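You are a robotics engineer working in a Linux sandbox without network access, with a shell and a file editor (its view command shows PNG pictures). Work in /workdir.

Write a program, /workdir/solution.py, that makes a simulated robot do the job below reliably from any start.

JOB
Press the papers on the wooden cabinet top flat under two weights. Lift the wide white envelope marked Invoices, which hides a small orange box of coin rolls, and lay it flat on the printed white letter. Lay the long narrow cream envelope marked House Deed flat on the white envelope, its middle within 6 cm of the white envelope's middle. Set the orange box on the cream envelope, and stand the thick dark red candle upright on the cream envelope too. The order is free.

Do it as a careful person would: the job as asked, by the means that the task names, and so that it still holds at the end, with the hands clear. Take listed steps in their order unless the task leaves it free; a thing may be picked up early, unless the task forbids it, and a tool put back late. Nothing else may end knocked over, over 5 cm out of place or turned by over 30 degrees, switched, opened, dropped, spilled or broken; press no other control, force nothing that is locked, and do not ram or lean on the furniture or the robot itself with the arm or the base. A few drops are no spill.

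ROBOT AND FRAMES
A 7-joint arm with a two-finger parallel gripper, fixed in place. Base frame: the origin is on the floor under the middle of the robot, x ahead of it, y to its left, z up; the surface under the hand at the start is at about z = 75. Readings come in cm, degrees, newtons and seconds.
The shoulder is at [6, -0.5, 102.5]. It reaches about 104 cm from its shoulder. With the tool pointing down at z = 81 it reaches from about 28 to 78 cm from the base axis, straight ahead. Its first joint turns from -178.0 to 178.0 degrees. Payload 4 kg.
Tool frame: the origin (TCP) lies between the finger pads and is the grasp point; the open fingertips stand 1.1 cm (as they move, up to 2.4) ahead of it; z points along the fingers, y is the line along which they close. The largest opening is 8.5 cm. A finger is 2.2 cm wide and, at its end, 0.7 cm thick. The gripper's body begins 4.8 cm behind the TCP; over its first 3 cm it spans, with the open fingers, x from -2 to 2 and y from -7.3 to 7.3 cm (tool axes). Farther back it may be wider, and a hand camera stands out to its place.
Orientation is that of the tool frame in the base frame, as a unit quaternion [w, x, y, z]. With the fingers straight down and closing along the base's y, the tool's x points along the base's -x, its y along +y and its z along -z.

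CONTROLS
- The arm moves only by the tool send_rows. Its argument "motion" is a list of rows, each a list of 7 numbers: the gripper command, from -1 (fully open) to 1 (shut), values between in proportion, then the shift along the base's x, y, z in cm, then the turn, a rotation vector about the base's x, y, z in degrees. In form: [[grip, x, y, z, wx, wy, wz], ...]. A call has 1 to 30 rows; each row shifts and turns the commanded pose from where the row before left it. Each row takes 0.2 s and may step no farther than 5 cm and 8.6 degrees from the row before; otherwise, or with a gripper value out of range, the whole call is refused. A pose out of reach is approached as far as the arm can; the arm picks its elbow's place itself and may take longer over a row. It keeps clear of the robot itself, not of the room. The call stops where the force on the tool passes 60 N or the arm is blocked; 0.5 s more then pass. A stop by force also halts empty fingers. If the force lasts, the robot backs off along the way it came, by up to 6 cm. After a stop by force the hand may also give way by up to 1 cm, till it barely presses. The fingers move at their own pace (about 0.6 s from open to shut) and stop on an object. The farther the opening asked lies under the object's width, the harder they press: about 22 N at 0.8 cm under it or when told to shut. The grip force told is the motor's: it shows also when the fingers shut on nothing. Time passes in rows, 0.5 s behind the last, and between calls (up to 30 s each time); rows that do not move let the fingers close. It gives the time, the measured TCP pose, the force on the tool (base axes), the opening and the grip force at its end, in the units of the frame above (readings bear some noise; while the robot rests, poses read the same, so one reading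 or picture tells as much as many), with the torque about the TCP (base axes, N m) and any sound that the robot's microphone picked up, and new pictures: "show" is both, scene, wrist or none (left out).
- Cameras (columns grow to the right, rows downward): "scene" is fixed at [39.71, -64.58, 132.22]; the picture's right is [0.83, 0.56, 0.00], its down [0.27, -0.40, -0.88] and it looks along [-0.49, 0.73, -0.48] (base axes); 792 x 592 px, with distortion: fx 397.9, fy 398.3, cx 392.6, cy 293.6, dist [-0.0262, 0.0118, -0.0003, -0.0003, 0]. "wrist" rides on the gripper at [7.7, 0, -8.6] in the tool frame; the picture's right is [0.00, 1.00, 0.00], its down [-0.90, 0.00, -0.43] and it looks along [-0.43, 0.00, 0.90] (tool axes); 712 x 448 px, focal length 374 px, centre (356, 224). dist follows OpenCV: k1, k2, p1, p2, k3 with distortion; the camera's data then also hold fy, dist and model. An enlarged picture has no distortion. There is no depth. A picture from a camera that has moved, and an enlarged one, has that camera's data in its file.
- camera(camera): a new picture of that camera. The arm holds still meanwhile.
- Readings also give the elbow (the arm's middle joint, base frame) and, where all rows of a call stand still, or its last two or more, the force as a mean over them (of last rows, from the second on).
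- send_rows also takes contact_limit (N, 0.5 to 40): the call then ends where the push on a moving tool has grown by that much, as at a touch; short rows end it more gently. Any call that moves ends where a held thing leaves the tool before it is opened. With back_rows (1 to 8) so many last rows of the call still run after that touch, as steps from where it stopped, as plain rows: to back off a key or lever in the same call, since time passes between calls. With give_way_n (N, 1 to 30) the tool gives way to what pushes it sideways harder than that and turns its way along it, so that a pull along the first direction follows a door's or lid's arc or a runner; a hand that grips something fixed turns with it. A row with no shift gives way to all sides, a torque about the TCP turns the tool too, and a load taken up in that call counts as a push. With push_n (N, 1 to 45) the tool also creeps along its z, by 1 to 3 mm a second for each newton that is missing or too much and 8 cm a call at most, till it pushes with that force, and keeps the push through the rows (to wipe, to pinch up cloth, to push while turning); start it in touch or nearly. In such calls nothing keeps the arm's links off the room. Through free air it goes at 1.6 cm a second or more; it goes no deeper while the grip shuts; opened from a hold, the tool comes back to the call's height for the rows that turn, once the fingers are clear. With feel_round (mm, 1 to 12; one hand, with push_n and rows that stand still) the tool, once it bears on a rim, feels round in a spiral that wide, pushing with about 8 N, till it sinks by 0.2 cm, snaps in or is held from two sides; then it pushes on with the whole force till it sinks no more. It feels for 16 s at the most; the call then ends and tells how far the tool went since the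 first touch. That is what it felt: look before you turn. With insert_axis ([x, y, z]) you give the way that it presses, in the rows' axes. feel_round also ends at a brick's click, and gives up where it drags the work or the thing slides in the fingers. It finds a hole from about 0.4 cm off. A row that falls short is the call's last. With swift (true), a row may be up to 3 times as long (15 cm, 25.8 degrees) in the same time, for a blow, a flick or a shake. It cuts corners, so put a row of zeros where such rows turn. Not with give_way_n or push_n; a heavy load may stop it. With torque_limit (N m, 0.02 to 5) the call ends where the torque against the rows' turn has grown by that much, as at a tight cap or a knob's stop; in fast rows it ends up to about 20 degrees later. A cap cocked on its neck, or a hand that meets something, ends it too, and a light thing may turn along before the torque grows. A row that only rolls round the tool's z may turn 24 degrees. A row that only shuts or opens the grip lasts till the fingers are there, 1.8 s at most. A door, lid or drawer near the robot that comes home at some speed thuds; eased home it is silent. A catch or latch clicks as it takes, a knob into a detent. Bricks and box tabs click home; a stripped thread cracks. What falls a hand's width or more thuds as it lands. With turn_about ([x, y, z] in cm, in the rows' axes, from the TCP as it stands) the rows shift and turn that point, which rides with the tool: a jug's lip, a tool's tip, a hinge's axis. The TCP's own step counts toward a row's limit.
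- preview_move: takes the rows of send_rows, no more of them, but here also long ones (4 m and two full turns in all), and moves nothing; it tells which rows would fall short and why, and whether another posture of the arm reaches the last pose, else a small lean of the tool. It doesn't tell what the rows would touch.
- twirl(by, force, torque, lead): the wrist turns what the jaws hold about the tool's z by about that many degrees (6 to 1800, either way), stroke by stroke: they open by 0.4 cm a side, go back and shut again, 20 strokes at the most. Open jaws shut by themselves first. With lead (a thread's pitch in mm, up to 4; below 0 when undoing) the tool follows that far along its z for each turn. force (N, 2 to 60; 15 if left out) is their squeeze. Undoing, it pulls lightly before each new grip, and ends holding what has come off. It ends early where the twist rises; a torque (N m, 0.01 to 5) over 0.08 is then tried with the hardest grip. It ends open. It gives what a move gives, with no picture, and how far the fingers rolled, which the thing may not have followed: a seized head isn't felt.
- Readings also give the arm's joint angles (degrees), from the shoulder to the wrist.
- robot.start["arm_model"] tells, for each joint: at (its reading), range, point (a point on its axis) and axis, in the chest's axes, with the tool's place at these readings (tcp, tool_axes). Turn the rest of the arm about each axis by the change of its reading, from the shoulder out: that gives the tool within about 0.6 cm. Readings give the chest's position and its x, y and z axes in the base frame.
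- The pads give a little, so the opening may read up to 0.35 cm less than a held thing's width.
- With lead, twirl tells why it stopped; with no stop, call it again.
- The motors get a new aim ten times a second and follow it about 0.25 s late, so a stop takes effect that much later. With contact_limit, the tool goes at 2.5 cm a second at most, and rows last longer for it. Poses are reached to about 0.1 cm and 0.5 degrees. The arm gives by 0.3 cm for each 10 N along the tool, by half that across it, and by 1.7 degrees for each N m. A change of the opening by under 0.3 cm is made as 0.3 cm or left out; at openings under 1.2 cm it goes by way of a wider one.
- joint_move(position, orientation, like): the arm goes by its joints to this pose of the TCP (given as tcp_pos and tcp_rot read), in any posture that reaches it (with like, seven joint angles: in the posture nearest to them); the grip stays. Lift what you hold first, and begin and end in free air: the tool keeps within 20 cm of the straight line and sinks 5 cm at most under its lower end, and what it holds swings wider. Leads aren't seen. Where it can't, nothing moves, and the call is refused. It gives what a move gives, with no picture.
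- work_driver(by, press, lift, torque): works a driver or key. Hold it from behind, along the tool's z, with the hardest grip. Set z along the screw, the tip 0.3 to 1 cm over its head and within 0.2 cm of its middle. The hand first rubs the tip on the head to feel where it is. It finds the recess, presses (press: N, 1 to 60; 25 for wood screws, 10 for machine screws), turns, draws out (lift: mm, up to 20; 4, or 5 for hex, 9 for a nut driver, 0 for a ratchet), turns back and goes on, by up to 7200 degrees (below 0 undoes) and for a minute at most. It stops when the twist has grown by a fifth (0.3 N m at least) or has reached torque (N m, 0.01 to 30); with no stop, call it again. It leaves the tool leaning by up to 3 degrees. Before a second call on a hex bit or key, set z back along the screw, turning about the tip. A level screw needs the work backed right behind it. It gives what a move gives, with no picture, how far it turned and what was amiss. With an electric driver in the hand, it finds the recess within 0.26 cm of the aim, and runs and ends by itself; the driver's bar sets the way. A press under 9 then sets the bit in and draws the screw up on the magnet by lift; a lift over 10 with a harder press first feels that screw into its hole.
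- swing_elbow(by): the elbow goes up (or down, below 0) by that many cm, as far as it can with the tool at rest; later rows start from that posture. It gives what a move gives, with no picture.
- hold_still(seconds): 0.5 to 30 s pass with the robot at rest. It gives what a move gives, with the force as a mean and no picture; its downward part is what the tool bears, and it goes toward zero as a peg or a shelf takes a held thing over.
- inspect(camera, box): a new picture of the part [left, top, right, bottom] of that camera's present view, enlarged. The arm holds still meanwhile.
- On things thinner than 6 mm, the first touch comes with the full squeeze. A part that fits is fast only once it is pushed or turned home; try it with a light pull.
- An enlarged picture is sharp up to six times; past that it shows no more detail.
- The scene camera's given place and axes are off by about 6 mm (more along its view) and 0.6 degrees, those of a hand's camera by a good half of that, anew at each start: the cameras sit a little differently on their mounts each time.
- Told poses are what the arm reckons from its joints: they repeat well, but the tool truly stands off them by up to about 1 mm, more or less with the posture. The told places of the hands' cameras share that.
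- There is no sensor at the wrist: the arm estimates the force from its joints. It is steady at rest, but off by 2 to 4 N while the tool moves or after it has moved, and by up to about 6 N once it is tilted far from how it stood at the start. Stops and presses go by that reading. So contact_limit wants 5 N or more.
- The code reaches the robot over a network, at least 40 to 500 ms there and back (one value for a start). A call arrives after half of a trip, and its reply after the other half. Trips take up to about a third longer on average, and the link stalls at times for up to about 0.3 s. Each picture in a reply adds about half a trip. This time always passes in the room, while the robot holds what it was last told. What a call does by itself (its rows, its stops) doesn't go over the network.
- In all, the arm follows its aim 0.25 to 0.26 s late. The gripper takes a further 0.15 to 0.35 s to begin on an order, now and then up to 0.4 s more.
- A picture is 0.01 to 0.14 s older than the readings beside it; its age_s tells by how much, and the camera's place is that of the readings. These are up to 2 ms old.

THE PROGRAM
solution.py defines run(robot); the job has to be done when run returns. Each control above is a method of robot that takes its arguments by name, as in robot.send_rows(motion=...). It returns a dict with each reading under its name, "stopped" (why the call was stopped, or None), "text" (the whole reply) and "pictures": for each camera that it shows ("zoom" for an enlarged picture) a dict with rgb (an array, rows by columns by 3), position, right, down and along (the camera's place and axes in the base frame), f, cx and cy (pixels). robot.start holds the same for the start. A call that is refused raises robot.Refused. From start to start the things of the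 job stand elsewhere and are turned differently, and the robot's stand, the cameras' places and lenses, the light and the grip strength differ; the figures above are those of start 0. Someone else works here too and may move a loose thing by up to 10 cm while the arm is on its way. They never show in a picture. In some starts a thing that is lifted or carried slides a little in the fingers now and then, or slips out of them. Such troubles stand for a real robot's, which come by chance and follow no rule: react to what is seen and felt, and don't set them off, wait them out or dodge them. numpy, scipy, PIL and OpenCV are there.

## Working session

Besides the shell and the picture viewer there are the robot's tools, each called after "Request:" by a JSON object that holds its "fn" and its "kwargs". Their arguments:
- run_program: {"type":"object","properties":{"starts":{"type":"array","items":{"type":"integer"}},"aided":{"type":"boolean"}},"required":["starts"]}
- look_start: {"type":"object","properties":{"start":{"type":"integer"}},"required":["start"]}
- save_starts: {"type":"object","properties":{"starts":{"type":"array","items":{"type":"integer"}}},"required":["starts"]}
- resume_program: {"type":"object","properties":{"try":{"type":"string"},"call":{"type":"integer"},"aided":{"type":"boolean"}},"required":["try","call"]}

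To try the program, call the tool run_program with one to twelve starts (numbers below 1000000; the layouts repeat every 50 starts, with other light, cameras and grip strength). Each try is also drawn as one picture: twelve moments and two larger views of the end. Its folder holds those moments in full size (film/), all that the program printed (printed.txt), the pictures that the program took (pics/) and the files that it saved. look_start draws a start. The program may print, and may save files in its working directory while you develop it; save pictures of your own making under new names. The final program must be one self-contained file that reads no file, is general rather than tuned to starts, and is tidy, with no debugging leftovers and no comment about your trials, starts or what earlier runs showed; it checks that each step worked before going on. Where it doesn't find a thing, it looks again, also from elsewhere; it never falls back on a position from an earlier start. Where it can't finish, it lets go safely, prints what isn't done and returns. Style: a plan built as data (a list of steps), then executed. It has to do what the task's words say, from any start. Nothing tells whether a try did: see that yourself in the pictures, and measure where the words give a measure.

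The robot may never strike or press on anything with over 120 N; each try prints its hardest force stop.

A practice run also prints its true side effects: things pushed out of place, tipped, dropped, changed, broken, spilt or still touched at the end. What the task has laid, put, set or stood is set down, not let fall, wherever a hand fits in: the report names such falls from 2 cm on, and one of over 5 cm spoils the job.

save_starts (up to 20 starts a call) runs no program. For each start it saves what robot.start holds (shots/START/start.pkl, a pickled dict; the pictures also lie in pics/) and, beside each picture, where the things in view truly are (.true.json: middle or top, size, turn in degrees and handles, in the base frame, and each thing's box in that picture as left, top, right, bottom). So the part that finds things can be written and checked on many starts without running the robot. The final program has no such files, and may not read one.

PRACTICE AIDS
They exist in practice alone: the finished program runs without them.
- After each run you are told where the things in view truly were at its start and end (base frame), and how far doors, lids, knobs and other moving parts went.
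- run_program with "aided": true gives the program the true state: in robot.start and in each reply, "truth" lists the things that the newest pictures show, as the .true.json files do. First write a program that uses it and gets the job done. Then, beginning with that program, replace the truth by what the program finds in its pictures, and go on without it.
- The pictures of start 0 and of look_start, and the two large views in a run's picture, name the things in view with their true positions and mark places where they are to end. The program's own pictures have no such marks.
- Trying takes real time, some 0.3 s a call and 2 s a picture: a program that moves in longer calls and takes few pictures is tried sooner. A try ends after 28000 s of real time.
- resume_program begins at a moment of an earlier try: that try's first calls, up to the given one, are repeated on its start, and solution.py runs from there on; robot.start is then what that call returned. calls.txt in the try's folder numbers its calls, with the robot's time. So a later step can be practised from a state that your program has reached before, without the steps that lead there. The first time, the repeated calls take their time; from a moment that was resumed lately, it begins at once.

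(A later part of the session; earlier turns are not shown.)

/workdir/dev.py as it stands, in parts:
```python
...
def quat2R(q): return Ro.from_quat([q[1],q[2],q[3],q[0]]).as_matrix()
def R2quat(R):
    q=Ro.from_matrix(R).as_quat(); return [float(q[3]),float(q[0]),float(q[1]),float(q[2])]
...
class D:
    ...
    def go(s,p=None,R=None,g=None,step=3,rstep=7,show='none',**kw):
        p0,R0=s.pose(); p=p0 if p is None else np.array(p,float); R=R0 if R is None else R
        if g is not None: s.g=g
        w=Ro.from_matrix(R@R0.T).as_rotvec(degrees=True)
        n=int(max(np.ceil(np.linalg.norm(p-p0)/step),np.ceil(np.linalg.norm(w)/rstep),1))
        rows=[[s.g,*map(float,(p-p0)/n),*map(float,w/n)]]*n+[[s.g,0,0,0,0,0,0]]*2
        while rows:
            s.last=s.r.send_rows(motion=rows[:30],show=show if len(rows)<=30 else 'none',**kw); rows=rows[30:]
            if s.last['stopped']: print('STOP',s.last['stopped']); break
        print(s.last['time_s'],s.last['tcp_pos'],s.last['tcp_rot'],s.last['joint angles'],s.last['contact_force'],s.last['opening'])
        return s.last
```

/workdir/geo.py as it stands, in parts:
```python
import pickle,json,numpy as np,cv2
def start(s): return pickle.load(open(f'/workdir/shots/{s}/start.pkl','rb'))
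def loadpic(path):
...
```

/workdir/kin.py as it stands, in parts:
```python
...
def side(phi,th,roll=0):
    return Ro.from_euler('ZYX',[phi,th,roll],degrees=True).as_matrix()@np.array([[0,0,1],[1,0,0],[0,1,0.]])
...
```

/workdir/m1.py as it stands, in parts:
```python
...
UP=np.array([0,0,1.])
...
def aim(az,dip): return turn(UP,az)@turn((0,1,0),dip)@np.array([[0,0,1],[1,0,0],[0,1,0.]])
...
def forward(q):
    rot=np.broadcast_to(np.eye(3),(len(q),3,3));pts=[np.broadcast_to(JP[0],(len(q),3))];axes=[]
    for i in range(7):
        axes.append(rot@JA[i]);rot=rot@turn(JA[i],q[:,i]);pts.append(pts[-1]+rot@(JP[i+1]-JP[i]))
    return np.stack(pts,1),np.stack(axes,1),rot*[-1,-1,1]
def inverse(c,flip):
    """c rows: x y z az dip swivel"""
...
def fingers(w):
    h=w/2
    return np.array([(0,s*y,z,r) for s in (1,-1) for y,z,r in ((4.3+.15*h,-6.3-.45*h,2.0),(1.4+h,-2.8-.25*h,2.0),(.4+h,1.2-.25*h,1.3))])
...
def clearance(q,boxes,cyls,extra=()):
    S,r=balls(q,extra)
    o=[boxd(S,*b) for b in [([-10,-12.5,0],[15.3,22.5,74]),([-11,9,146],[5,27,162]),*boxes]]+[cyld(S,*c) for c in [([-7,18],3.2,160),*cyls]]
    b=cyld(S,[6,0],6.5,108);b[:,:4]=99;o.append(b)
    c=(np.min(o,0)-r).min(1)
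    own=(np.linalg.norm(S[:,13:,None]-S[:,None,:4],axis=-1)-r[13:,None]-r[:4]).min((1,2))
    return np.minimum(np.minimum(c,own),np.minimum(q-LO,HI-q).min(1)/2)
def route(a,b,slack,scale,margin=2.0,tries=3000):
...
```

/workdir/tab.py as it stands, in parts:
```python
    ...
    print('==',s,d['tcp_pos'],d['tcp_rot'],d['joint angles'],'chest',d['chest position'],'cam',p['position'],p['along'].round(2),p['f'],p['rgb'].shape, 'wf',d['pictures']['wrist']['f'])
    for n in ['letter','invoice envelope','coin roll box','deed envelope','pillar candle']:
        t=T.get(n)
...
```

```bash
cd /workdir; cat > solution.py <<'E'
import sys; sys.path.insert(0,'/workdir')
import numpy as np
from m1 import *
from dev import quat2R,R2quat
np.set_printoptions(precision=1,suppress=True,linewidth=200)
Z=UP;hd=heading;side=aim;Ro=Rotation
def tipz(w): return 1.1-4.4+np.sqrt(5.75**2-(3.7-(8.54-w)/2)**2)
def gcmd(w): return float(np.clip(1-w/4.25,-1,1))
W=np.array([1,1,.7,.7,.4,.4,.25])*.6
class Fail(Exception):pass
class A:
    def __init__(s,robot):
        s.r=robot;s.T={};s.g=-1;s.held=None;s.log=open('log.txt','w');s.note(robot.start,'start')
        L=s.T['letter']['centre'];s.dx,s.dy=L[0]-33.5,L[1]-5;s.o=np.array([s.dx,s.dy,0])
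        s.B=[(s.o+a,s.o+b) for a,b in [([24.5,-23,0],[90,200,75]),([42,-21,126],[90,200,200]),([42.4,-21,0],[90,-18,200]),([46,-18,0],[90,100,102]),([-60,35,0],[-24,90,140]),([39,33,0],[56,57,80])]]
    def note(s,r,tag):
        if 'joint angles' not in r: r={**s.last,**r}
        s.last=r;ch=[]
        for t in r.get('truth',[]):
            n=t['name']
            if n in('letter','invoice envelope','deed envelope','coin roll box','pillar candle'):
                o=s.T.get(n);s.T[n]=t
                if o is None or o['centre']!=t['centre'] or o.get('yaw')!=t.get('yaw') or o.get('tilt')!=t.get('tilt'):
                    rel=(np.array(t['centre'])-r['tcp_pos'])@quat2R(r['tcp_rot'])
                    ch.append(f"{n[:4]} {t['centre']} y{t.get('yaw')} t{t.get('tilt')} rel{rel}")
                    if o is not None and n!=s.held and np.linalg.norm(np.subtract(t['centre'],o['centre']))>.5: print('MOVED',tag,r['time_s'],n,o['centre'],t['centre'],t.get('yaw'),'tcp',r['tcp_pos'])
                    if n==s.held and s.rel is not None and np.linalg.norm(rel-s.rel)>.3: print('SLID',tag,r['time_s'],n,rel-s.rel,t['centre'],t['tilt'],r['opening'],r['finger_force']);s.rel=rel
        c=clearance(np.array([r['joint angles']]),s.B,[])[0] if hasattr(s,'dx') else 0
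        extra={k:v for k,v in r.items() if 'sound' in k or 'hear' in k}
        if r['stopped'] or extra: print(tag,r['time_s'],r['stopped'],extra)
        print(f"{r['time_s']:.0f} {tag} {np.array(r['tcp_pos'])} q{np.round(r['joint angles']).astype(int).tolist()} c{c:.1f} F{r['contact_force']} T{r['wrist_torque']} w{r['opening']} {r['finger_force']} {r['stopped'] or ''} {extra or ''}",*ch,file=s.log,flush=True)
        if s.held and s.rel is not None and (r['opening']<.2 or np.linalg.norm(s.relnow()-s.rel0)>4): s.r.camera(camera='scene');s.r.camera(camera='wrist');raise Fail('lost '+s.held+str(s.T[s.held]))
        return r
    def relnow(s): return (np.array(s.T[s.held]['centre'])-s.last['tcp_pos'])@quat2R(s.last['tcp_rot'])
    def hold(s): s.rel=s.rel0=s.relnow()
    def pose(s): return np.array(s.last['tcp_pos']),quat2R(s.last['tcp_rot'])
    def cyl(s): return [(np.array(s.T['pillar candle']['centre'][:2]),3.3,98.5)]
    def jm(s,q):
        P,_,Rr=forward(q[None]);s.note(s.r.joint_move(position=P[0,7].tolist(),orientation=R2quat(Rr[0]),like=q.tolist()),'jm')
        if s.last['stopped']: raise Fail('jm')
    def travel(s,p,az,dip,flips=(1,-1)):
        psi=np.arange(-90,91,10.);c=np.c_[np.tile([*p,az,dip],(len(psi),1)),psi];best=None;q0=np.array(s.last['joint angles'])
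        for fl in flips:
            q,e=inverse(c,fl);sc=np.minimum(clearance(q,s.B,s.cyl()),4.5)-abs(psi)*.01-100*(e>.1)-.003*np.linalg.norm((q-q0),axis=1);k=sc.argmax()
            if best is None or sc[k]>best[0]:best=sc[k],q[k],fl,psi[k]
        s.flip,s.psi=best[2:]
        B=s.B+[(s.o+[23,17,0],s.o+[60,86,81.5])]
        path=route(q0,best[1],lambda q:clearance(q,B,s.cyl(),[fingers(s.last['opening'])]),W,2.5)
        if path is None: raise Fail('no path')
        for u,v in zip(path,path[1:]):
            n=int(np.abs((v-u)*W).max()/25)+1
            for q in np.linspace(u,v,n+1)[1:]: s.jm(q)
    def go(s,way,step=2,rstep=5,show='none',tag='go',still=1,**kw):
        p0,R0=s.pose();rows=[]
        for p,R,g in way:
            g=s.g if g is None else g
            w=Ro.from_matrix(R@R0.T).as_rotvec(degrees=True)
            n=int(max(np.ceil(np.linalg.norm(p-p0)/step),np.ceil(np.linalg.norm(w)/rstep),1))
            rows+=[[float(s.g+(g-s.g)*(k+1)/n),*map(float,(p-p0)/n),*map(float,w/n)] for k in range(n)];p0,R0,s.g=p,R,g
        rows+=[[s.g,0,0,0,0,0,0]]*still
        while rows:
            s.note(s.r.send_rows(motion=rows[:30],show=show if len(rows)<=30 else 'none',**kw),tag);rows=rows[30:]
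            if s.last['stopped']:
                if 'contact_limit' in kw: break
                s.r.camera(camera='scene');s.r.camera(camera='wrist');s.note(s.r.hold_still(seconds=1),'after')
                raise Fail('stopped')
        return s.last
def ftip(F,phi,th,w,g=None):
    R=side(phi,th);return F-R@[0,-w/2,tipz(w)],R,gcmd(w) if g is None else g
def pinch(a,name,off,phi,d0,d1,lift,t,flips,back=6):
    n=hd(phi);E=np.array(a.T[name]['centre'])+off
    p,R,g=ftip(E-back*n+3*Z,phi,10,5);a.travel(p,phi,10,flips)
    a.go([ftip(E-2*n-.7*Z,phi,8,5)],show='wrist',tag='pre')
    if np.linalg.norm(np.array(a.T[name]['centre'])+off-E)>.5: raise Fail('moved')
    a.held=name;a.rel=None
    a.go([ftip(E+d0*n-.7*Z,phi,8,5)],step=1,tag='in')
    a.go([ftip(E+d0*n+lift*Z,phi,6,5),ftip(E+d1*n+lift*Z,phi,6,t+1)],step=.5,tag='raise')
    a.go([ftip(E+d1*n+lift*Z,phi,6,t,1)],tag='shut',still=3);a.hold()
    return E+d1*n+lift*Z
def lay(a,far,phi,L,depth,th,t,under):
    n=hd(phi);sn=lambda x:np.sin(np.radians(x));cs=lambda x:np.cos(np.radians(x))
    F=far+(L-depth)*(-n*cs(th)+Z*sn(th))
    a.go([ftip(F+.4*Z,phi,th,t,1)],step=1,rstep=3,tag='tilt');a.rel=None
    a.go([ftip(F+.2*Z,phi,th,2)],tag='loosen',still=2)
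    way=[];e1=np.degrees(np.arcsin((under+1.3+depth*sn(30)-far[2])/L))
    for u in np.linspace(0,1,9)[1:]:
        e=th+(e1-th)*u;tt=th+(30-th)*min(1,1.5*u);N=far+L*(-n*cs(e)+Z*sn(e))
        F=N+depth*(n*cs(tt)-Z*sn(tt));way.append(ftip(F,phi,tt,2+4*min(1,2*u)))
    a.go(way,tag='lower')
    F[2]=under+1.0
    a.go([ftip(F-1.0*n,phi,42,6)],step=.5,rstep=2.5,tag='steep')
    a.go([ftip(F-(depth+1.5)*n,phi,42,6)],step=.5,tag='out')
    a.go([ftip(F-(depth+2.5)*n+8*Z,phi,42,6)],tag='up',show='wrist');a.held=None
def down(y): return aim(y+90,90)
def run(robot):
    try: run2(robot)
    except Fail as e: print('FAIL',e)
def run2(robot):
    a=A(robot);o=a.o;C=lambda n:np.array(a.T[n]['centre'])
    a.travel(o+[28,28,112],85,90);a.note(robot.camera(camera='wrist'),'look')
    F=pinch(a,'invoice envelope',[0,-10.75,-.3],90,3,3.3,1.4,.7,(1,-1))
    a.go([ftip(F+1.5*Z,90,3,.7,1)],tag='lift',step=1)
    far=C('letter')+10.75*hd(90)-[.5,1,0];far[2]=75.05
    a.go([ftip(np.array([far[0],far[1]-18.2+5,F[2]+1]),90,3,.7,1)],tag='carry')
    lay(a,far,90,21.5,3.3,16,.7,75)
    a.travel(o+[22,55,110],90,80);a.note(robot.camera(camera='wrist'),'look')
    D=C('deed envelope');off=np.array([-5.25,-10,-.3]);al=10
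    F=pinch(a,'deed envelope',off,al,2.2,2.8,1.0,.6,(-1,))
    a.go([ftip(F+3*Z,al,3,.6,1)],tag='lift',step=1)
    for h in (10,17,24): a.go([ftip(F+h*Z,al,5,.6,1)],tag='lift2')
    deed=np.array([(x,0,z,.5) for x in np.linspace(-2,22,7) for z in (0,5,10.3)]);B=a.B+[(o+[26.5,24.5,0],o+[36.5,31.5,80])]
    def slack(c):
        q,e=inverse(c,-1);com=c[:,:3]+aim(c[:,3],c[:,4])@[10,0,5]
        return np.min([clearance(q,B,a.cyl(),[fingers(.6),deed])-20*np.maximum(e-.1,0),com[:,0]-a.dx-25,(22-abs(c[:,4]-12))/2],0)
    S=np.array([1,1,1,.4,.6,.3]);path=route(np.r_[a.pose()[0],al,5,a.psi],np.r_[o+[36,-3,84],55,15,0],slack,S)
    for u,v in zip(path,path[1:]):
        for c in np.linspace(u,v,int(np.linalg.norm((v-u)*S)/12)+2)[1:]: a.jm(inverse(c[None],-1)[0][0])
    be=50;I=C('invoice envelope');Ep=I+Ro.from_euler('z',be-al,degrees=True).apply(off);Ep[2]=75.75
    lay(a,Ep+10.6*hd(be),be,10.6,2.8,24,.6,75.7)
    a.travel(o+[28,20,105],80,90);a.note(robot.camera(camera='wrist'),'look')
    D=C('deed envelope');dy=a.T['deed envelope']['yaw'];u=hd(dy)*np.sign(hd(dy)[1]);dy=np.degrees(np.arctan2(u[1],u[0]))
    B=C('coin roll box');by=(a.T['coin roll box']['yaw'])%180-90
    a.go([(B+10*Z,down(by),-1)],show='wrist');B=C('coin roll box');by=(a.T['coin roll box']['yaw'])%180-90
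    a.held='coin roll box';a.rel=None
    a.go([(B+6*Z,down(by),-1),(B+.5*Z,down(by),-1)]);a.go([(B+.5*Z,down(by),1)],still=3,tag='shut');a.hold()
    a.go([(B+2*Z,down(by),1)],step=1,tag='lift')
    a.go([(B+3.5*Z,down(by),1)],step=1,tag='lift')
    G=D-5*u;G[2]=B[2]+3.5
    a.go([((G+B+3.5*Z)/2,down((dy-180+by)/2),1)],tag='carry')
    a.go([(G,down(dy-180),1)],tag='carry',show='wrist')
    G[2]=76.3+3-.3;a.rel=None;a.go([(G,down(dy-180),1)],step=.5,tag='set',contact_limit=6)
    a.go([(*a.pose(),-1)],still=2,tag='open');a.go([(G+12*Z,down(dy-180),-1)],show='wrist');a.held=None
    K=C('pillar candle');a.travel(K+[0,-4,22],30,90);a.note(robot.camera(camera='wrist'),'look');K=C('pillar candle')
    a.go([(K+16*Z,down(-60),-1)],show='wrist');K=C('pillar candle');a.held='pillar candle';a.rel=None
    a.go([(K+16*Z,down(-60),-1),(K+8.5*Z,down(-60),-1)]);a.go([(K+8.5*Z,down(-60),1)],still=3,tag='shut');a.hold()
    a.go([(K+10*Z,down(-60),1)],step=1,tag='lift')
    a.go([(K+11.5*Z,down(-60),1)],step=1,tag='lift')
    G=D+5.5*u;G[2]=K[2]+11.5
    a.go([((G+K+11.5*Z)/2,down(-60),1)],tag='carry')
    a.go([(G,down(-60),1)],tag='carry',show='wrist')
    G[2]=K[2]+8.5+1.3-.3;a.rel=None;a.go([(G,down(-60),1)],step=.5,tag='set',contact_limit=6)
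    a.go([(*a.pose(),-1)],still=2,tag='open');a.go([(G+10*Z,down(-60),-1)],show='both');print('DONE')
E
```

```text
(no output)
```

Request:
{"fn": "run_program", "kwargs": {"starts": [0,1,4,6], "aided": true}}

```text
start 0: the program ran to its end; ended at 211 s after 86 calls; force stops 0; side effects: none; picture: runs/009_start0/film.png
truly, at the start (base frame, cm): invoice envelope middle [31.5, 28.0, 80.3], turned 0.0 degrees; letter middle [33.5, 5.0, 75.0], its own corners [[27.7, -6.5, 75.0], [41.6, -5.0, 75.0], [39.3, 16.5, 75.0], [25.4, 15.0, 75.0]], 100% lying open; deed envelope middle [37.5, 73.0, 80.9], turned 90.0 degrees; coin roll box middle [31.5, 28.0, 77.5], turned 90.0 degrees; pillar candle middle [30.4, 53.3, 86.2], turned -31.0 degrees; framed lake photo middle [54.5, 2.8, 88.3], turned -97.0 degrees; hutch fourth door middle [42.8, 1.2, 151.0], turned to 0.0 degrees (shut 0.0, open 95.0); pale blue award panel middle [53.1, -12.4, 87.7], turned -100.0 degrees; small framed photo middle [52.0, 36.7, 86.2], turned -85.0 degrees
truly, at the end (base frame, cm): invoice envelope middle [33.1, 5.7, 75.4], turned -1.0 degrees; letter middle [33.4, 5.3, 75.0], its own corners [[27.5, -6.1, 75.0], [41.4, -4.8, 75.0], [39.4, 16.7, 75.0], [25.5, 15.4, 75.0]], 100% lying open; deed envelope middle [34.0, 7.3, 76.0], turned 138.0 degrees; coin roll box middle [37.6, 4.0, 78.8], turned 48.0 degrees; pillar candle middle [30.0, 11.1, 87.6], turned -31.0 degrees; framed lake photo middle [54.5, 2.8, 88.3], turned -97.0 degrees; pale blue award panel middle [53.1, -12.4, 87.7], turned -100.0 degrees; small framed photo middle [52.0, 36.7, 86.2], turned -85.0 degrees
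truly, parts that move: hutch fourth door turns from 0 (shut) to 95 (open) degrees: 0 at the start, 0 to 0 on the way, 0 at the end; hutch third door turns from 0 (shut) to 95 (open) degrees: 0 at the start, 0 to 0 on the way, 0 at the end; lateral file upper drawer slides from 0 (shut) to 360 (open) mm: 0 at the start, 0 to 0 on the way, 0 at the end; hutch second door turns from 0 (shut) to 95 (open) degrees: 0 at the start, 0 to 0 on the way, 0 at the end
set 169.8 stopped in row 5: the force on the tool changed by as much as was asked; the commanded pose now lies on the row's line, as far along as the tool got {}
set 206.5 stopped in row 6: the force on the tool changed by as much as was asked; the commanded pose now lies on the row's line, as far along as the tool got {}
DONE

start 1: the program ran to its end; ended at 173 s after 76 calls; force stops 0; side effects: none; picture: runs/009_start1/film.png
truly, at the start (base frame, cm): invoice envelope middle [31.5, 18.0, 80.3], turned 0.0 degrees; letter middle [33.5, -5.0, 75.0], its own corners [[27.7, -16.5, 75.0], [41.6, -15.0, 75.0], [39.3, 6.5, 75.0], [25.4, 5.0, 75.0]], 100% lying open; deed envelope middle [37.5, 63.0, 80.9], turned 90.0 degrees; coin roll box middle [31.5, 18.0, 77.5], turned 90.0 degrees; pillar candle middle [30.0, 44.2, 86.2], turned 11.0 degrees; chair backrest middle [-30.8, 51.5, 91.7], turned to -0.0 degrees (shut 0.0, open 25.0)
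truly, at the end (base frame, cm): invoice envelope middle [32.6, -5.2, 75.4], turned -1.0 degrees; letter middle [33.5, -5.1, 75.0], its own corners [[27.6, -16.5, 75.0], [41.5, -15.1, 75.0], [39.4, 6.4, 75.0], [25.4, 5.0, 75.0]], 100% lying open; deed envelope middle [33.1, -3.7, 76.0], turned 135.0 degrees; coin roll box middle [36.5, -6.3, 78.8], turned 46.0 degrees; pillar candle middle [30.0, 44.2, 86.2], turned 11.0 degrees; framed lake photo middle [54.5, -7.2, 88.3], turned -97.0 degrees; pale blue award panel middle [53.1, -22.4, 87.7], turned -100.0 degrees; book middle [47.2, 34.8, 78.7], turned -93.0 degrees
truly, parts that move: chair backrest turns from 0 (shut) to 25 (open) degrees: -0 at the start, -0 to -0 on the way, -0 at the end; hutch third door turns from 0 (shut) to 95 (open) degrees: 0 at the start, 0 to 0 on the way, 0 at the end; hutch second door turns from 0 (shut) to 95 (open) degrees: 0 at the start, 0 to 0 on the way, 0 at the end
FAIL no path

start 4: the program crashed; ended at 85 s after 33 calls; force stops 0; side effects: none; picture: runs/009_start4/film.png
truly, at the start (base frame, cm): invoice envelope middle [46.5, 18.0, 80.3], turned 0.0 degrees; letter middle [48.5, -5.0, 75.0], its own corners [[42.7, -16.5, 75.0], [56.6, -15.0, 75.0], [54.3, 6.5, 75.0], [40.4, 5.0, 75.0]], 100% lying open; deed envelope middle [52.5, 63.0, 80.9], turned 90.0 degrees; pillar candle middle [46.0, 40.7, 86.2], turned -139.0 degrees; framed lake photo middle [69.5, -7.2, 88.3], turned -97.0 degrees; pale blue award panel middle [68.1, -22.4, 87.7], turned -100.0 degrees; small framed photo middle [67.0, 26.7, 86.2], turned -85.0 degrees
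truly, at the end (base frame, cm): invoice envelope middle [47.9, -4.2, 75.4], turned -1.0 degrees; letter middle [48.3, -4.6, 75.0], its own corners [[42.4, -16.0, 75.0], [56.3, -14.7, 75.0], [54.3, 6.8, 75.0], [40.4, 5.5, 75.0]], 100% lying open; deed envelope middle [52.5, 63.0, 80.9], turned 90.0 degrees; coin roll box middle [46.5, 18.0, 77.5], turned 90.0 degrees; pillar candle middle [46.0, 40.7, 86.2], turned -139.0 degrees; chair backrest middle [-15.8, 51.5, 91.7], turned to -0.0 degrees (shut 0.0, open 25.0)
truly, parts that move: lateral file upper drawer slides from 0 (shut) to 360 (open) mm: 0 at the start, 0 to 0 on the way, 0 at the end; chair backrest turns from 0 (shut) to 25 (open) degrees: -0 at the start, -0 to -0 on the way, -0 at the end
Traceback (most recent call last):
  File "solution.py", line 96, in run
    try: run2(robot)
         ~~~~^^^^^^^
  File "solution.py", line 108, in run2
    F=pinch(a,'deed envelope',off,al,2.2,2.8,1.0,.6,(-1,))
  File "solution.py", line 72, in pinch
    p,R,g=ftip(E-back*n+3*Z,phi,10,5);a.travel(p,phi,10,flips)
                                      ~~~~~~~~^^^^^^^^^^^^^^^^
  File "solution.py", line 52, in travel
    for q in np.linspace(u,v,n+1)[1:]: s.jm(q)
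                                       ~~~~^^^
  File "solution.py", line 39, in jm
    P,_,Rr=forward(q[None]);s.note(s.r.joint_move(position=P[0,7].tolist(),orientation=R2quat(Rr[0]),like=q.tolist()),'jm')
                                   ~~~~~~~~~~~~~~^^^^^^^^^^^^^^^^^^^^^^^^^^^^^^^^^^^^^^^^^^^^^^^^^^^^^^^^^^^^^^^^^^^^
Refused: it found no way there; nothing moved

start 6: the program ran to its end; ended at 172 s after 84 calls; force stops 0; side effects: none; picture: runs/009_start6/film.png
truly, at the start (base frame, cm): invoice envelope middle [36.5, 23.0, 80.3], turned 0.0 degrees; letter middle [38.5, 0.0, 75.0], its own corners [[32.7, -11.5, 75.0], [46.6, -10.0, 75.0], [44.3, 11.5, 75.0], [30.4, 10.0, 75.0]], 100% lying open; deed envelope middle [42.5, 68.0, 80.9], turned 90.0 degrees; pillar candle middle [33.4, 47.2, 86.2], turned 58.0 degrees; small framed photo middle [57.0, 31.7, 86.2], turned -85.0 degrees; black award plaque middle [53.5, 43.9, 86.2], turned -92.0 degrees; framed lake photo middle [59.5, -2.2, 88.3], turned -97.0 degrees; book middle [52.2, 39.8, 78.7], turned -93.0 degrees; book middle [51.9, 40.2, 76.2], turned -93.0 degrees; hutch third door middle [47.8, 35.6, 151.0], turned to 0.0 degrees (shut 0.0, open 95.0); framed city print middle [75.5, 40.0, 93.0], turned -90.0 degrees
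truly, at the end (base frame, cm): invoice envelope middle [38.1, -0.6, 75.4], turned 0.0 degrees; letter middle [38.5, -0.1, 75.0], its own corners [[32.5, -11.5, 75.0], [46.5, -10.2, 75.0], [44.4, 11.3, 75.0], [30.4, 10.0, 75.0]], 100% lying open; deed envelope middle [38.5, 0.9, 76.0], turned 135.0 degrees; coin roll box middle [42.1, -2.7, 78.8], turned 44.0 degrees; pillar candle middle [34.7, 4.9, 87.6], turned 58.0 degrees; framed lake photo middle [59.5, -2.2, 88.3], turned -97.0 degrees; pale blue award panel middle [58.1, -17.4, 87.7], turned -100.0 degrees; small framed photo middle [57.0, 31.7, 86.2], turned -85.0 degrees
truly, parts that move: hutch third door turns from 0 (shut) to 95 (open) degrees: 0 at the start, 0 to 0 on the way, 0 at the end; hutch second door turns from 0 (shut) to 95 (open) degrees: 0 at the start, 0 to 0 on the way, 0 at the end; lateral file upper drawer slides from 0 (shut) to 360 (open) mm: 0 at the start, 0 to 0 on the way, 0 at the end
set 140.6 stopped in row 6: the force on the tool changed by as much as was asked; the commanded pose now lies on the row's line, as far along as the tool got {}
set 168.5 stopped in row 6: the force on the tool changed by as much as was asked; the commanded pose now lies on the row's line, as far along as the tool got {}
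DONE
```

```bash
cd /workdir; cut -c1-260 runs/009_start0/log.txt | grep -v " jm .*w[0-9.]* 0\.[0-9] *$"; tail -5 runs/009_start4/log.txt | cut -c1-200; tail -3 runs/009_start1/log.txt | cut -c1-200
```

```text
0 start [ 36.4   9.7 115.3] q[4, 1, -14, 86, 0, 93, 162] c0.0 F[0.0, 0.0, 0.0] T[0.0, 0.0, 0.0] w8.51 0.1   invo [31.5, 28.0, 80.3] y0.0 t0 rel[ 4.9 18.3 35. ] lett [33.5, 5.0, 75.0] yNone tNone rel[ 2.9 -4.7 40.3] deed [37.5, 73.0, 80.9] y90.0 t0 rel[-1.1 63.
4 look [ 28.  28. 112.] q[-1, 15, -69, 85, 14, 89, 107] c7.8 F[1.3, 0.3, -0.4] T[0.23, 0.13, 0.14] w8.51 0.1  
20 pre [31.4 13.5 82.1] q[-45, 72, -14, 126, 127, -61, 96] c3.7 F[0.5, 0.5, -0.1] T[-0.01, 0.11, 0.21] w5.0 0.0  
23 in [31.5 18.5 82. ] q[-42, 75, -19, 130, 118, -54, 101] c1.3 F[0.3, -0.7, -0.3] T[0.05, 0.02, 0.12] w5.0 0.1  
26 raise [31.5 18.2 82.5] q[-42, 76, -18, 129, 120, -56, 101] c1.4 F[1.9, 1.1, -0.6] T[-0.28, 0.21, 0.38] w1.67 0.4   invo [31.5, 28.4, 81.0] y0.0 t7 rel[ 0.1 -0.4 10.3]
27 shut [31.5 18.1 82. ] q[-42, 77, -18, 128, 120, -57, 101] c1.5 F[-0.1, 0.0, 0.6] T[0.23, 0.06, 0.25] w0.72 21.2   invo [31.4, 28.5, 81.1] y0.0 t5 rel[ 0.1  0.1 10.4]
29 lift [31.5 18.2 83.4] q[-42, 77, -18, 128, 121, -59, 99] c1.6 F[1.1, 1.0, -2.4] T[0.15, 0.2, 0.01] w0.68 22.0   invo [31.4, 28.6, 82.7] y0.0 t3 rel[ 0.  -0.1 10.4]
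32 carry [33.  -1.  82.9] q[-54, 72, -7, 105, 143, -86, 83] c3.7 F[1.1, 0.9, -2.1] T[0.02, 0.13, 0.09] w0.68 21.7   invo [32.9, 9.4, 82.3] y0.0 t3 rel[ 0.1 -0.1 10.4]
34 tilt [33.  -5.  81.5] q[-55, 64, -3, 105, 145, -81, 81] c3.6 F[1.4, 1.8, -2.2] T[-0.02, 0.1, 0.15] w0.68 22.1   invo [33.0, 5.0, 78.6] y-1.0 t16 rel[ 0.1 -0.1 10.4]
36 loosen [33.  -4.8 81.8] q[-54, 64, -3, 105, 145, -82, 81] c3.6 F[0.1, 0.5, -1.7] T[-0.08, -0.01, -0.05] w2.03 0.8   invo [33.0, 5.1, 78.3] y-1.0 t16 rel[-0.1 -0.7 10.5]
38 lower [33.  -3.8 79.8] q[-50, 56, -2, 113, 143, -68, 81] c4.9 F[0.2, 0.8, -0.4] T[-0.17, 0.25, 0.16] w6.08 0.5   invo [32.9, 5.3, 76.5] y-1.0 t6 rel[0.2 1.7 9.5] lett [33.4, 5.3, 75.0] yNone tNone rel[-0.3  0.4 10.3]
40 steep [33.  -4.1 79.5] q[-45, 48, 0, 119, 142, -58, 79] c5.1 F[-0.2, -0.2, -0.3] T[-0.06, 0.11, 0.0] w6.08 0.1   invo [32.9, 5.7, 76.0] y0.0 t3 rel[0.1 3.9 9.7]
43 out [33.1 -7.9 79.6] q[-47, 49, 2, 114, 146, -63, 78] c3.1 F[0.4, 2.3, -1.4] T[-0.39, 0.1, -0.04] w6.05 0.0   invo [33.0, 5.8, 75.4] y0.0 t0 rel[-0.   6.1 13. ]
45 up [33.  -8.9 87.5] q[-48, 38, 4, 112, 148, -74, 72] c2.9 F[0.1, -0.4, -1.9] T[0.09, 0.06, 0.13] w6.05 0.0  
66 look [ 22.  55. 110.] q[63, 31, -18, 58, 6, 83, 102] c5.6 F[-0.9, 1.0, -1.2] T[-0.12, -0.05, -0.19] w6.05 0.0  
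80 pre [28.5 62.3 82.7] q[89, 77, -16, 72, -80, -93, 123] c5.0 F[4.3, 1.0, -3.9] T[-0.18, -1.01, 0.25] w5.04 0.0  
82 in [32.7 63.1 82.7] q[85, 77, -16, 71, -77, -90, 125] c5.3 F[2.9, 0.0, -3.7] T[-0.16, -0.88, 0.34] w5.04 0.1  
85 raise [32.7 63.1 82.6] q[86, 78, -15, 71, -77, -91, 124] c4.9 F[5.1, 2.2, -3.6] T[-0.04, -0.85, 0.32] w1.64 0.0   deed [37.9, 73.3, 81.5] y91.0 t5 rel[ 9.1 -0.4  7. ]
87 shut [32.6 63.  82.1] q[86, 78, -14, 70, -77, -91, 123] c4.4 F[4.6, 2.0, -2.5] T[0.11, -0.71, 0.25] w0.59 21.3   deed [37.9, 73.2, 81.5] y91.0 t6 rel[9.1 0.1 7. ]
89 lift [32.6 63.1 85.2] q[87, 76, -14, 71, -76, -93, 124] c5.9 F[4.2, 1.8, -5.7] T[-0.01, -1.18, 0.08] w0.59 21.5   deed [37.9, 73.3, 84.7] y91.0 t3 rel[ 9.1 -0.1  7. ]
91 lift2 [32.6 63.1 92.1] q[86, 68, -15, 75, -78, -92, 130] c6.1 F[3.8, 1.2, -4.6] T[-0.16, -0.84, 0.24] w0.59 21.0   deed [37.9, 73.2, 91.5] y91.0 t5 rel[9.1 0.1 7. ]
93 lift2 [32.7 63.1 99.1] q[86, 60, -15, 76, -80, -91, 136] c6.2 F[4.2, 1.8, -4.5] T[-0.22, -0.82, 0.25] w0.59 21.3   deed [38.0, 73.2, 98.5] y91.0 t5 rel[ 9.1 -0.   7. ]
94 lift2 [ 32.7  63.1 106.1] q[85, 53, -17, 76, -80, -91, 142] c6.6 F[3.4, 2.9, -3.8] T[-0.29, -0.92, 0.1] w0.59 21.0   deed [37.9, 73.3, 105.5] y91.0 t5 rel[9.1 0.  7. ]
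100 jm [ 34.6  55.5 107.2] q[73, 39, -24, 106, -70, -82, 130] c6.4 F[4.1, 2.6, -5.2] T[-0.11, -0.92, 0.13] w0.59 20.9   deed [37.4, 66.6, 106.2] y104.0 t8 rel[9.1 0.  7. ]
102 jm [ 36.5  48.  108.3] q[56, 24, -29, 129, -53, -68, 121] c4.3 F[3.8, 0.8, -3.9] T[0.13, -0.48, 0.57] w0.59 21.2   deed [36.7, 59.4, 107.0] y118.0 t11 rel[9.1 0.  7.1]
105 jm [ 38.4  40.3 109.4] q[12, 12, -47, 140, -16, -46, 107] c2.5 F[1.9, 0.5, -3.6] T[0.01, -0.28, 0.43] w0.59 20.8   deed [35.9, 51.4, 107.7] y131.0 t15 rel[ 9.1 -0.   7. ]
110 jm [ 40.5  32.8 110.6] q[-38, 8, -60, 137, 61, -42, 59] c4.0 F[2.2, 0.8, -2.5] T[0.1, -0.21, 0.35] w0.59 20.8   deed [35.5, 42.9, 108.4] y144.0 t18 rel[ 9.1 -0.   7. ]
114 jm [ 38.4  21.5 109.3] q[-14, 4, 1, 141, 93, -70, 53] c2.0 F[1.8, 1.5, -3.0] T[-0.02, 0.03, 0.14] w0.59 21.1   deed [32.9, 31.3, 107.1] y147.0 t18 rel[ 9.1 -0.   7.1]
116 jm [ 36.8  12.1 107.7] q[-15, 12, 27, 137, 112, -89, 61] c3.8 F[1.4, 1.3, -2.6] T[-0.06, 0.05, -0.01] w0.59 20.9   deed [30.9, 21.7, 105.5] y150.0 t18 rel[ 9.1 -0.   7. ]
118 jm [36.5  7.2 99.8] q[-42, 28, 8, 141, 115, -81, 80] c2.2 F[1.6, 0.8, -2.8] T[0.0, -0.14, 0.37] w0.59 20.9   deed [31.3, 17.2, 97.7] y145.0 t17 rel[ 9.1 -0.   7. ]
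120 jm [36.3  2.1 91.8] q[-56, 46, 2, 138, 116, -73, 94] c3.4 F[1.7, 1.4, -2.8] T[0.08, -0.21, 0.3] w0.59 20.9   deed [31.9, 12.5, 89.9] y141.0 t16 rel[9.1 0.  7. ]
122 jm [36. -3. 84.] q[-66, 61, -1, 131, 117, -68, 101] c7.0 F[2.6, -0.3, -3.6] T[0.23, -0.24, 0.33] w0.59 20.8   deed [32.4, 7.7, 82.1] y136.0 t15 rel[ 9.1 -0.1  6.9]
124 tilt [36.2 -4.1 80.7] q[-65, 60, 0, 134, 109, -61, 104] c5.5 F[0.9, 1.2, -1.1] T[0.7, -0.24, 0.15] w0.65 21.3   deed [33.3, 6.7, 78.2] y132.0 t23 rel[9.2 0.2 6.9]
125 loosen [36.5 -4.  81. ] q[-65, 59, 0, 135, 108, -61, 105] c5.0 F[1.5, 0.0, -3.7] T[0.23, -0.31, 0.15] w2.0 0.2   invo [32.9, 5.7, 75.4] y-1.0 t0 rel[ 9.  -2.9  7. ] deed [33.3, 6.6, 78.1] y134.0 t14 rel[ 9.3 -0.   6.7]
128 lower [37.1 -3.2 80.5] q[-60, 55, -1, 138, 102, -56, 105] c3.5 F[0.9, 0.0, -4.3] T[0.18, -0.49, 0.34] w6.05 0.0   deed [33.7, 7.2, 76.7] y136.0 t4 rel[ 9.4 -0.5  6.9]
130 steep [36.9 -3.5 80.2] q[-52, 45, 0, 141, 97, -47, 98] c2.1 F[1.0, 0.1, -2.1] T[0.25, -0.09, 0.18] w5.99 0.0   invo [33.0, 5.7, 75.4] y-1.0 t0 rel[ 8.9 -0.6  6.6] deed [33.9, 7.3, 76.0] y138.0 t0 rel[9.3 1.1 7.5]
133 out [34.8 -6.  80.1] q[-58, 45, 3, 139, 105, -49, 97] c2.8 F[2.6, 1.3, -3.5] T[0.18, 0.09, 0.24] w6.05 0.0  
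135 up [34.1 -6.7 88.2] q[-57, 29, 6, 138, 120, -57, 76] c3.7 F[2.0, -0.2, -2.9] T[0.16, -0.23, 0.1] w5.99 0.0  
151 look [ 28.  20. 105.] q[-37, 7, -85, 105, 7, 74, 120] c5.6 F[0.5, 0.5, -0.5] T[0.04, 0.03, -0.01] w5.99 0.0  
155 go [31.4 28.  87.5] q[9, 35, -56, 112, 37, 53, 96] c5.0 F[-0.4, 0.0, 1.0] T[-0.05, -0.11, 0.06] w8.51 0.1  
157 go [31.5 28.  78. ] q[17, 44, -44, 118, 50, 39, 85] c1.0 F[-1.0, 1.4, 0.2] T[-0.13, -0.19, 0.01] w8.51 0.1  
160 shut [31.5 28.  78. ] q[17, 44, -44, 118, 50, 38, 85] c1.0 F[-0.7, 1.7, 1.3] T[-0.11, -0.33, 0.2] w6.91 21.5  
161 lift [31.6 28.1 79.5] q[16, 43, -46, 117, 48, 42, 87] c1.5 F[1.3, 0.6, -11.2] T[-0.03, 0.24, 0.02] w6.88 22.1   coin [31.5, 28.1, 79.1] y90.0 t1 rel[0.  0.1 0.4]
163 lift [31.4 27.9 81. ] q[14, 41, -48, 117, 46, 43, 88] c2.3 F[-0.3, 0.6, -10.2] T[0.06, 0.13, -0.08] w6.88 21.8   coin [31.4, 28.0, 80.5] y90.0 t0 rel[0.  0.1 0.5]
165 carry [34.6 16.  81. ] q[-3, 35, -44, 126, 43, 36, 86] c5.0 F[0.7, 1.2, -10.5] T[-0.1, 0.17, 0.0] w6.88 21.4   coin [34.5, 16.0, 80.5] y69.0 t1 rel[ 0.1 -0.   0.5]
168 carry [37.6  4.  80.9] q[-22, 33, -40, 128, 40, 33, 90] c2.8 F[-0.2, 1.8, -9.7] T[-0.34, -0.21, 0.1] w6.88 21.5   coin [37.6, 4.0, 80.2] y48.0 t0 rel[0.  0.  0.7]
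170 set [37.6  4.  79.6] q[-21, 34, -38, 128, 42, 30, 88] c2.8 F[0.0, 0.4, -8.8] T[0.0, 0.16, 0.1] w6.88 21.3 stopped in row 5: the force on the tool changed by as much as was asked; the commanded pose now lies on the row's line, as far along as the tool got  
172 open [37.6  4.  79.6] q[-21, 34, -38, 128, 42, 30, 88] c2.8 F[0.7, 0.4, -1.3] T[-0.06, 0.16, 0.02] w8.51 0.1   invo [32.9, 5.8, 75.4] y-1.0 t0 rel[ 4.7 -1.8  4.2] coin [37.5, 4.1, 78.8] y48.0 t0 rel[0.1 0.  0.8]
174 go [37.6  4.  91. ] q[-37, 21, -56, 120, 23, 50, 106] c1.0 F[0.8, -0.1, -1.4] T[0.17, 0.14, -0.17] w8.51 0.1  
187 look [ 30.4  49.3 108.2] q[63, 34, -2, 52, 1, 94, 56] c5.6 F[-0.2, 0.6, -1.1] T[-0.01, -0.13, -0.11] w8.51 0.1  
190 go [ 30.4  53.3 102.2] q[64, 40, -2, 52, 1, 87, 54] c5.5 F[-0.9, -1.0, -1.4] T[0.16, -0.03, -0.13] w8.51 0.0  
192 go [30.4 53.3 94.8] q[64, 42, -3, 63, 2, 75, 54] c5.5 F[0.1, 1.5, 0.8] T[-0.28, -0.08, 0.08] w8.51 0.1  
194 shut [30.4 53.3 94.6] q[64, 42, -3, 62, 2, 75, 53] c5.6 F[-1.8, -0.2, 0.8] T[-0.13, -0.27, 0.02] w6.55 21.7   pill [30.4, 53.3, 86.3] y-31.0 t0 rel[ 0.1 -0.   8.3]
196 lift [30.4 53.4 96.1] q[64, 42, -3, 61, 2, 77, 53] c5.6 F[0.8, 0.8, -7.9] T[-0.16, 0.01, 0.01] w6.55 21.7   pill [30.4, 53.5, 87.8] y-31.0 t0 rel[ 0.1 -0.   8.3]
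198 lift [30.4 53.2 97.8] q[64, 41, -3, 58, 2, 80, 54] c5.4 F[-0.4, 0.5, -7.8] T[-0.03, -0.16, -0.06] w6.55 22.1   pill [30.3, 53.3, 89.5] y-31.0 t0 rel[ 0.1 -0.   8.3]
201 carry [30.  32.1 97.6] q[51, 17, -3, 100, 1, 63, 66] c2.3 F[1.1, 2.3, -8.0] T[-0.27, 0.18, -0.04] w6.55 21.5   pill [30.0, 32.1, 89.3] y-31.0 t0 rel[ 0.  -0.   8.3]
204 carry [29.8 11.  97.8] q[31, -2, 6, 122, 0, 60, 95] c2.4 F[0.2, 2.5, -6.6] T[-0.28, 0.13, 0.05] w6.55 22.1   pill [29.8, 11.0, 89.4] y-31.0 t0 rel[ 0.  -0.   8.4]
206 set [29.8 11.  96. ] q[31, 0, 6, 124, 0, 56, 95] c1.8 F[0.0, 1.3, -6.8] T[-0.17, -0.17, 0.09] w6.55 22.5 stopped in row 6: the force on the tool changed by as much as was asked; the commanded pose now lies on the row's line, as far along as the tool got  i
208 open [29.8 11.  96. ] q[31, 0, 6, 124, 0, 56, 95] c1.8 F[-0.2, 1.3, 0.2] T[-0.1, -0.15, 0.19] w8.51 0.1   invo [33.1, 5.7, 75.4] y-1.0 t0 rel[-6.3  0.1 20.6] deed [34.0, 7.3, 76.0] y138.0 t0 rel[-5.3  1.7 20. ] coin [37.6, 4.0, 78.8] y48.0 t0 rel[-10.    3
210 go [ 29.8  10.9 105.7] q[30, -6, 6, 110, 0, 76, 95] c4.1 F[0.4, 0.0, -1.0] T[0.05, 0.1, -0.04] w8.51 0.1  
73 jm [30.2 10.8 87.3] q[-2, 56, 13, 102, 146, -96, 8] c3.3 F[-0.5, -2.3, -1.0] T[0.23, 0.36, 0.01] w6.04 0.1  
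76 jm [22.  14.2 94.8] q[24, 45, 17, 105, 156, -103, -18] c6.6 F[0.3, -2.2, -1.1] T[0.04, 0.3, -0.01] w6.04 0.1  
79 jm [ 37.   45.  110.1] q[62, 27, 17, 63, 165, -84, -46] c4.8 F[0.2, -0.7, -1.1] T[0.19, 0.05, 0.02] w6.04 0.1  
79 look [ 37.   45.  110.1] q[62, 27, 17, 63, 165, -84, -46] c4.8 F[0.2, -0.7, -1.1] T[0.19, 0.05, 0.02] w6.04 0.1  
84 jm [  7.2  68.9 119.9] q[67, 39, 8, 76, 86, -80, 5] c8.9 F[0.3, -1.7, -0.8] T[0.08, 0.4, 0.24] w6.04 0.1  
169 set [36.8 -6.2 80.8] q[-175, -28, -154, 129, -24, 28, 176] c-0.4 F[-1.1, -2.8, -7.6] T[0.39, -0.15, 0.08] w6.85 43.9   coin [36.8, -6.2, 80.2] y46.0 t1 rel[0.  0.  0.6]
171 open [36.8 -6.2 80.8] q[-175, -28, -154, 129, -24, 28, 176] c-0.4 F[-1.3, -0.4, 1.5] T[-0.04, -0.19, -0.02] w8.53 0.0   invo [32.7, -5.2, 75.4] y-1.0 t0 rel[ 3.7 -2.1  5.4] deed [33.2, -3.7, 76.0]
173 go [36.9 -7.2 91.1] q[-164, -15, -141, 120, -12, 49, 166] c1.4 F[-1.7, -2.5, 0.3] T[0.38, -0.33, -0.11] w8.53 0.1   invo [32.6, -5.2, 75.4] y-1.0 t0 rel[ 4.5 -1.5 15.7] deed [33.1, -3.7, 76.0] y13
```

View /workdir/runs/009_start6/film.png

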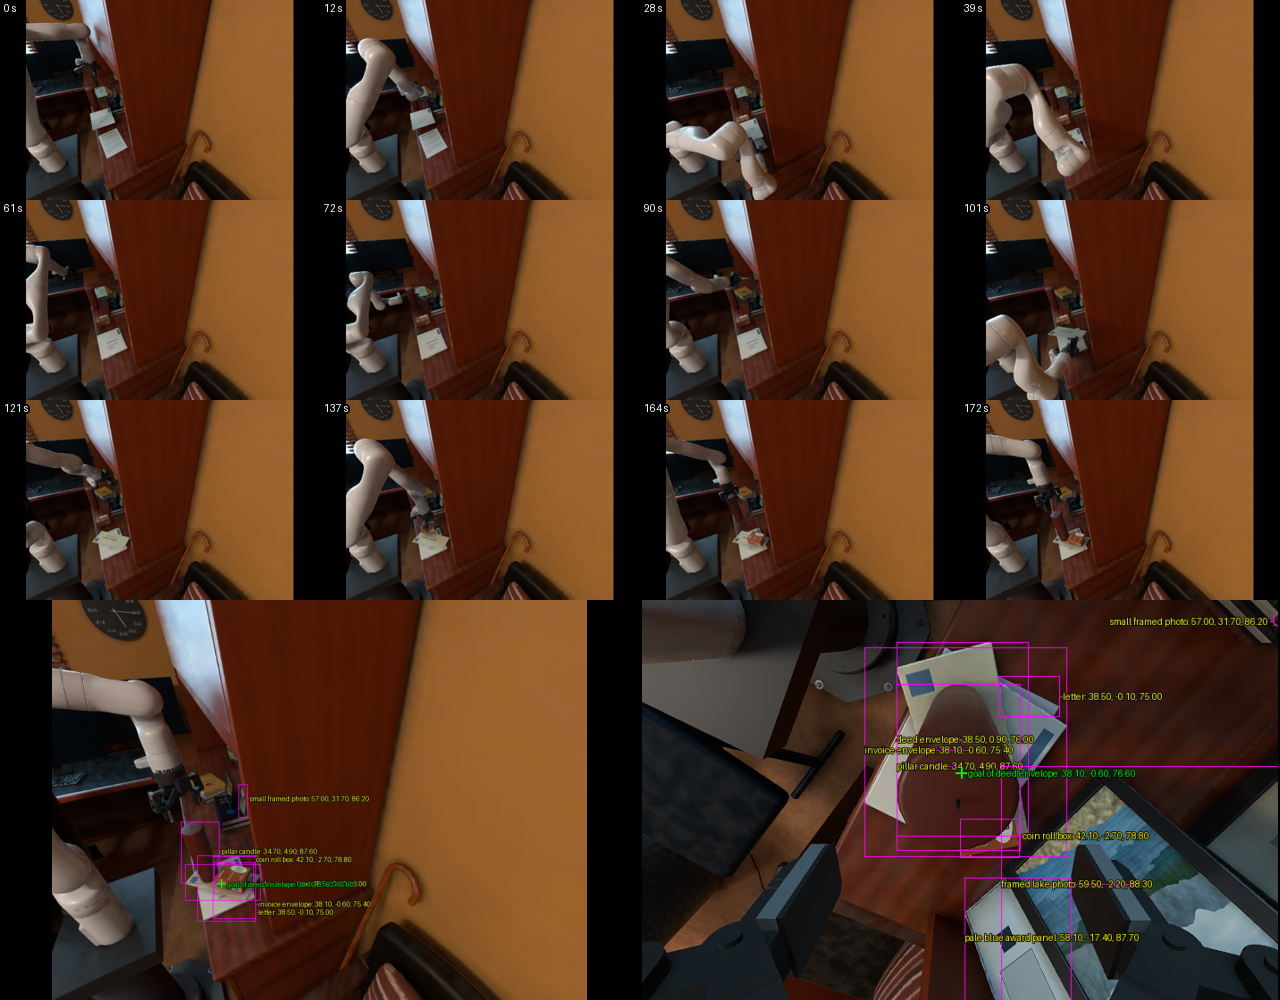

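```bash
cd /workdir; cut -c1-75 runs/009_start1/log.txt | tail -28; grep -h shut runs/009_start*/log.txt | cut -c1-150
```

```text
116 jm [ 42.9  20.6 112.8] q[-100, 22, -115, 140, 65, -22, 57] c2.8 F[-3.0,
120 jm [ 37.   14.5 112.4] q[-127, 20, -112, 133, 119, -54, 25] c5.8 F[-3.0
124 jm [ 36.7   7.6 105.3] q[-95, 19, -58, 138, 118, -62, 52] c3.5 F[-4.0, 
126 jm [36.5  0.8 98.2] q[-75, 32, -22, 136, 122, -67, 71] c4.3 F[-3.9, 0.1
128 jm [36.2 -6.1 91.1] q[-72, 47, -8, 128, 126, -71, 81] c8.7 F[-4.2, -0.7
129 jm [ 36.  -13.1  83.9] q[-72, 61, 0, 114, 127, -78, 85] c7.3 F[-3.9, -0
131 tilt [ 36.2 -14.8  80.7] q[-70, 59, 2, 116, 124, -71, 85] c5.8 F[-4.0, 
132 loosen [ 36.4 -14.7  80.9] q[-71, 57, 1, 118, 122, -69, 87] c6.2 F[-5.0
135 lower [ 37.  -13.9  80.6] q[-67, 54, 2, 120, 120, -64, 85] c6.6 F[-3.9,
136 steep [ 36.8 -14.1  80.2] q[-60, 46, 4, 124, 119, -55, 80] c6.6 F[-5.5,
139 out [ 34.6 -16.7  80.2] q[-63, 46, 7, 122, 124, -58, 79] c7.4 F[-3.4, -
141 up [ 34.1 -17.4  88.2] q[-63, 34, 9, 120, 131, -67, 69] c7.8 F[-4.4, -1
145 jm [ 38.2 -26.6  88.6] q[-87, 25, -33, 132, 103, -16, 103] c4.9 F[-1.3,
147 jm [ 30.1 -34.4  89.4] q[-94, 20, -42, 134, 88, 9, 112] c5.5 F[-1.5, 0.
149 jm [ 37.  -27.5  97.4] q[-102, 16, -79, 126, 58, 33, 123] c3.9 F[-3.5, 
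152 jm [ 37.8 -10.6 101.7] q[-112, 11, -112, 120, 30, 53, 134] c5.9 F[-1.2,
154 jm [ 28.  10. 105.] q[-104, 11, -134, 112, 8, 75, 138] c8.2 F[-0.4, -1.
154 look [ 28.  10. 105.] q[-104, 11, -134, 112, 8, 75, 138] c8.2 F[-0.4, -
157 go [31.5 18.  87.5] q[-114, -21, -135, 124, -22, 43, 173] c1.1 F[0.2, -
159 go [31.5 18.1 78. ] q[-136, -31, -162, 131, -26, 21, 176] c-0.5 F[-0.4,
161 shut [31.5 18.  78.1] q[-136, -31, -162, 131, -26, 21, 176] c-0.4 F[0.6
162 lift [31.6 18.  79.5] q[-134, -29, -160, 130, -24, 25, 174] c0.3 F[-1.3
163 lift [31.5 18.  80.9] q[-131, -27, -157, 129, -22, 28, 172] c1.7 F[-1.5
166 carry [34.2  5.5 81. ] q[-155, -25, -156, 134, -24, 25, 177] c-0.9 F[0.
168 carry [36.9 -6.1 81.2] q[-175, -27, -154, 129, -23, 28, 175] c-0.2 F[-2
169 set [36.8 -6.2 80.8] q[-175, -28, -154, 129, -24, 28, 176] c-0.4 F[-1.1
171 open [36.8 -6.2 80.8] q[-175, -28, -154, 129, -24, 28, 176] c-0.4 F[-1.
173 go [36.9 -7.2 91.1] q[-164, -15, -141, 120, -12, 49, 166] c1.4 F[-1.7, 
27 shut [31.5 18.1 82. ] q[-42, 77, -18, 128, 120, -57, 101] c1.5 F[-0.1, 0.0, 0.6] T[0.23, 0.06, 0.25] w0.72 21.2   invo [31.4, 28.5, 81.1] y0.0 t5 r
87 shut [32.6 63.  82.1] q[86, 78, -14, 70, -77, -91, 123] c4.4 F[4.6, 2.0, -2.5] T[0.11, -0.71, 0.25] w0.59 21.3   deed [37.9, 73.2, 81.5] y91.0 t6 r
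160 shut [31.5 28.  78. ] q[17, 44, -44, 118, 50, 38, 85] c1.0 F[-0.7, 1.7, 1.3] T[-0.11, -0.33, 0.2] w6.91 21.5  
194 shut [30.4 53.3 94.6] q[64, 42, -3, 62, 2, 75, 53] c5.6 F[-1.8, -0.2, 0.8] T[-0.13, -0.27, 0.02] w6.55 21.7   pill [30.4, 53.3, 86.3] y-31.0 t0 re
36 shut [31.6  8.2 82. ] q[-47, 72, -7, 119, 134, -72, 93] c2.3 F[-2.1, -0.1, 0.2] T[0.44, -0.21, -0.4] w0.71 45.4   invo [31.5, 18.5, 81.2] y0.0 t5 r
94 shut [32.7 53.1 82.2] q[86, 73, -13, 93, -78, -94, 106] c4.5 F[-5.5, -0.5, 0.1] T[-0.05, -0.14, 0.01] w0.6 43.7   deed [38.0, 63.1, 81.6] y91.0 t6 
161 shut [31.5 18.  78.1] q[-136, -31, -162, 131, -26, 21, 176] c-0.4 F[0.6, 0.2, 0.1] T[0.08, 0.27, 0.01] w6.85 44.4  
48 shut [46.5  8.1 82.1] q[-33, 72, -5, 96, 123, -86, 78] c3.6 F[0.1, -2.1, 1.9] T[-0.02, 0.09, 0.17] w0.68 22.5   invo [46.5, 18.4, 81.2] y0.0 t5 rel
24 shut [36.6 13.2 82. ] q[-36, 72, -8, 117, 123, -73, 93] c2.8 F[-1.9, -0.2, 3.1] T[-0.48, -0.06, -0.13] w0.72 30.5   invo [36.5, 23.4, 81.2] y0.0 t5
74 shut [37.7 58.1 82.1] q[86, 74, -4, 83, -80, -83, 114] c4.3 F[1.3, -0.6, 2.9] T[-0.03, 0.24, 0.18] w0.6 30.0   deed [42.9, 68.2, 81.5] y91.0 t6 rel
132 shut [36.5 23.  78.1] q[7, 44, -44, 117, 50, 40, 96] c5.2 F[-3.1, -2.0, 4.6] T[0.22, -0.36, -0.05] w6.89 30.5   coin [36.5, 23.1, 77.5] y90.0 t0 r
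158 shut [33.4 47.2 94.6] q[60, 36, 0, 74, 0, 70, 60] c7.6 F[-0.1, -0.4, -1.3] T[0.08, -0.27, -0.07] w6.55 31.2   pill [33.4, 47.2, 86.3] y58.0 t0 rel
```

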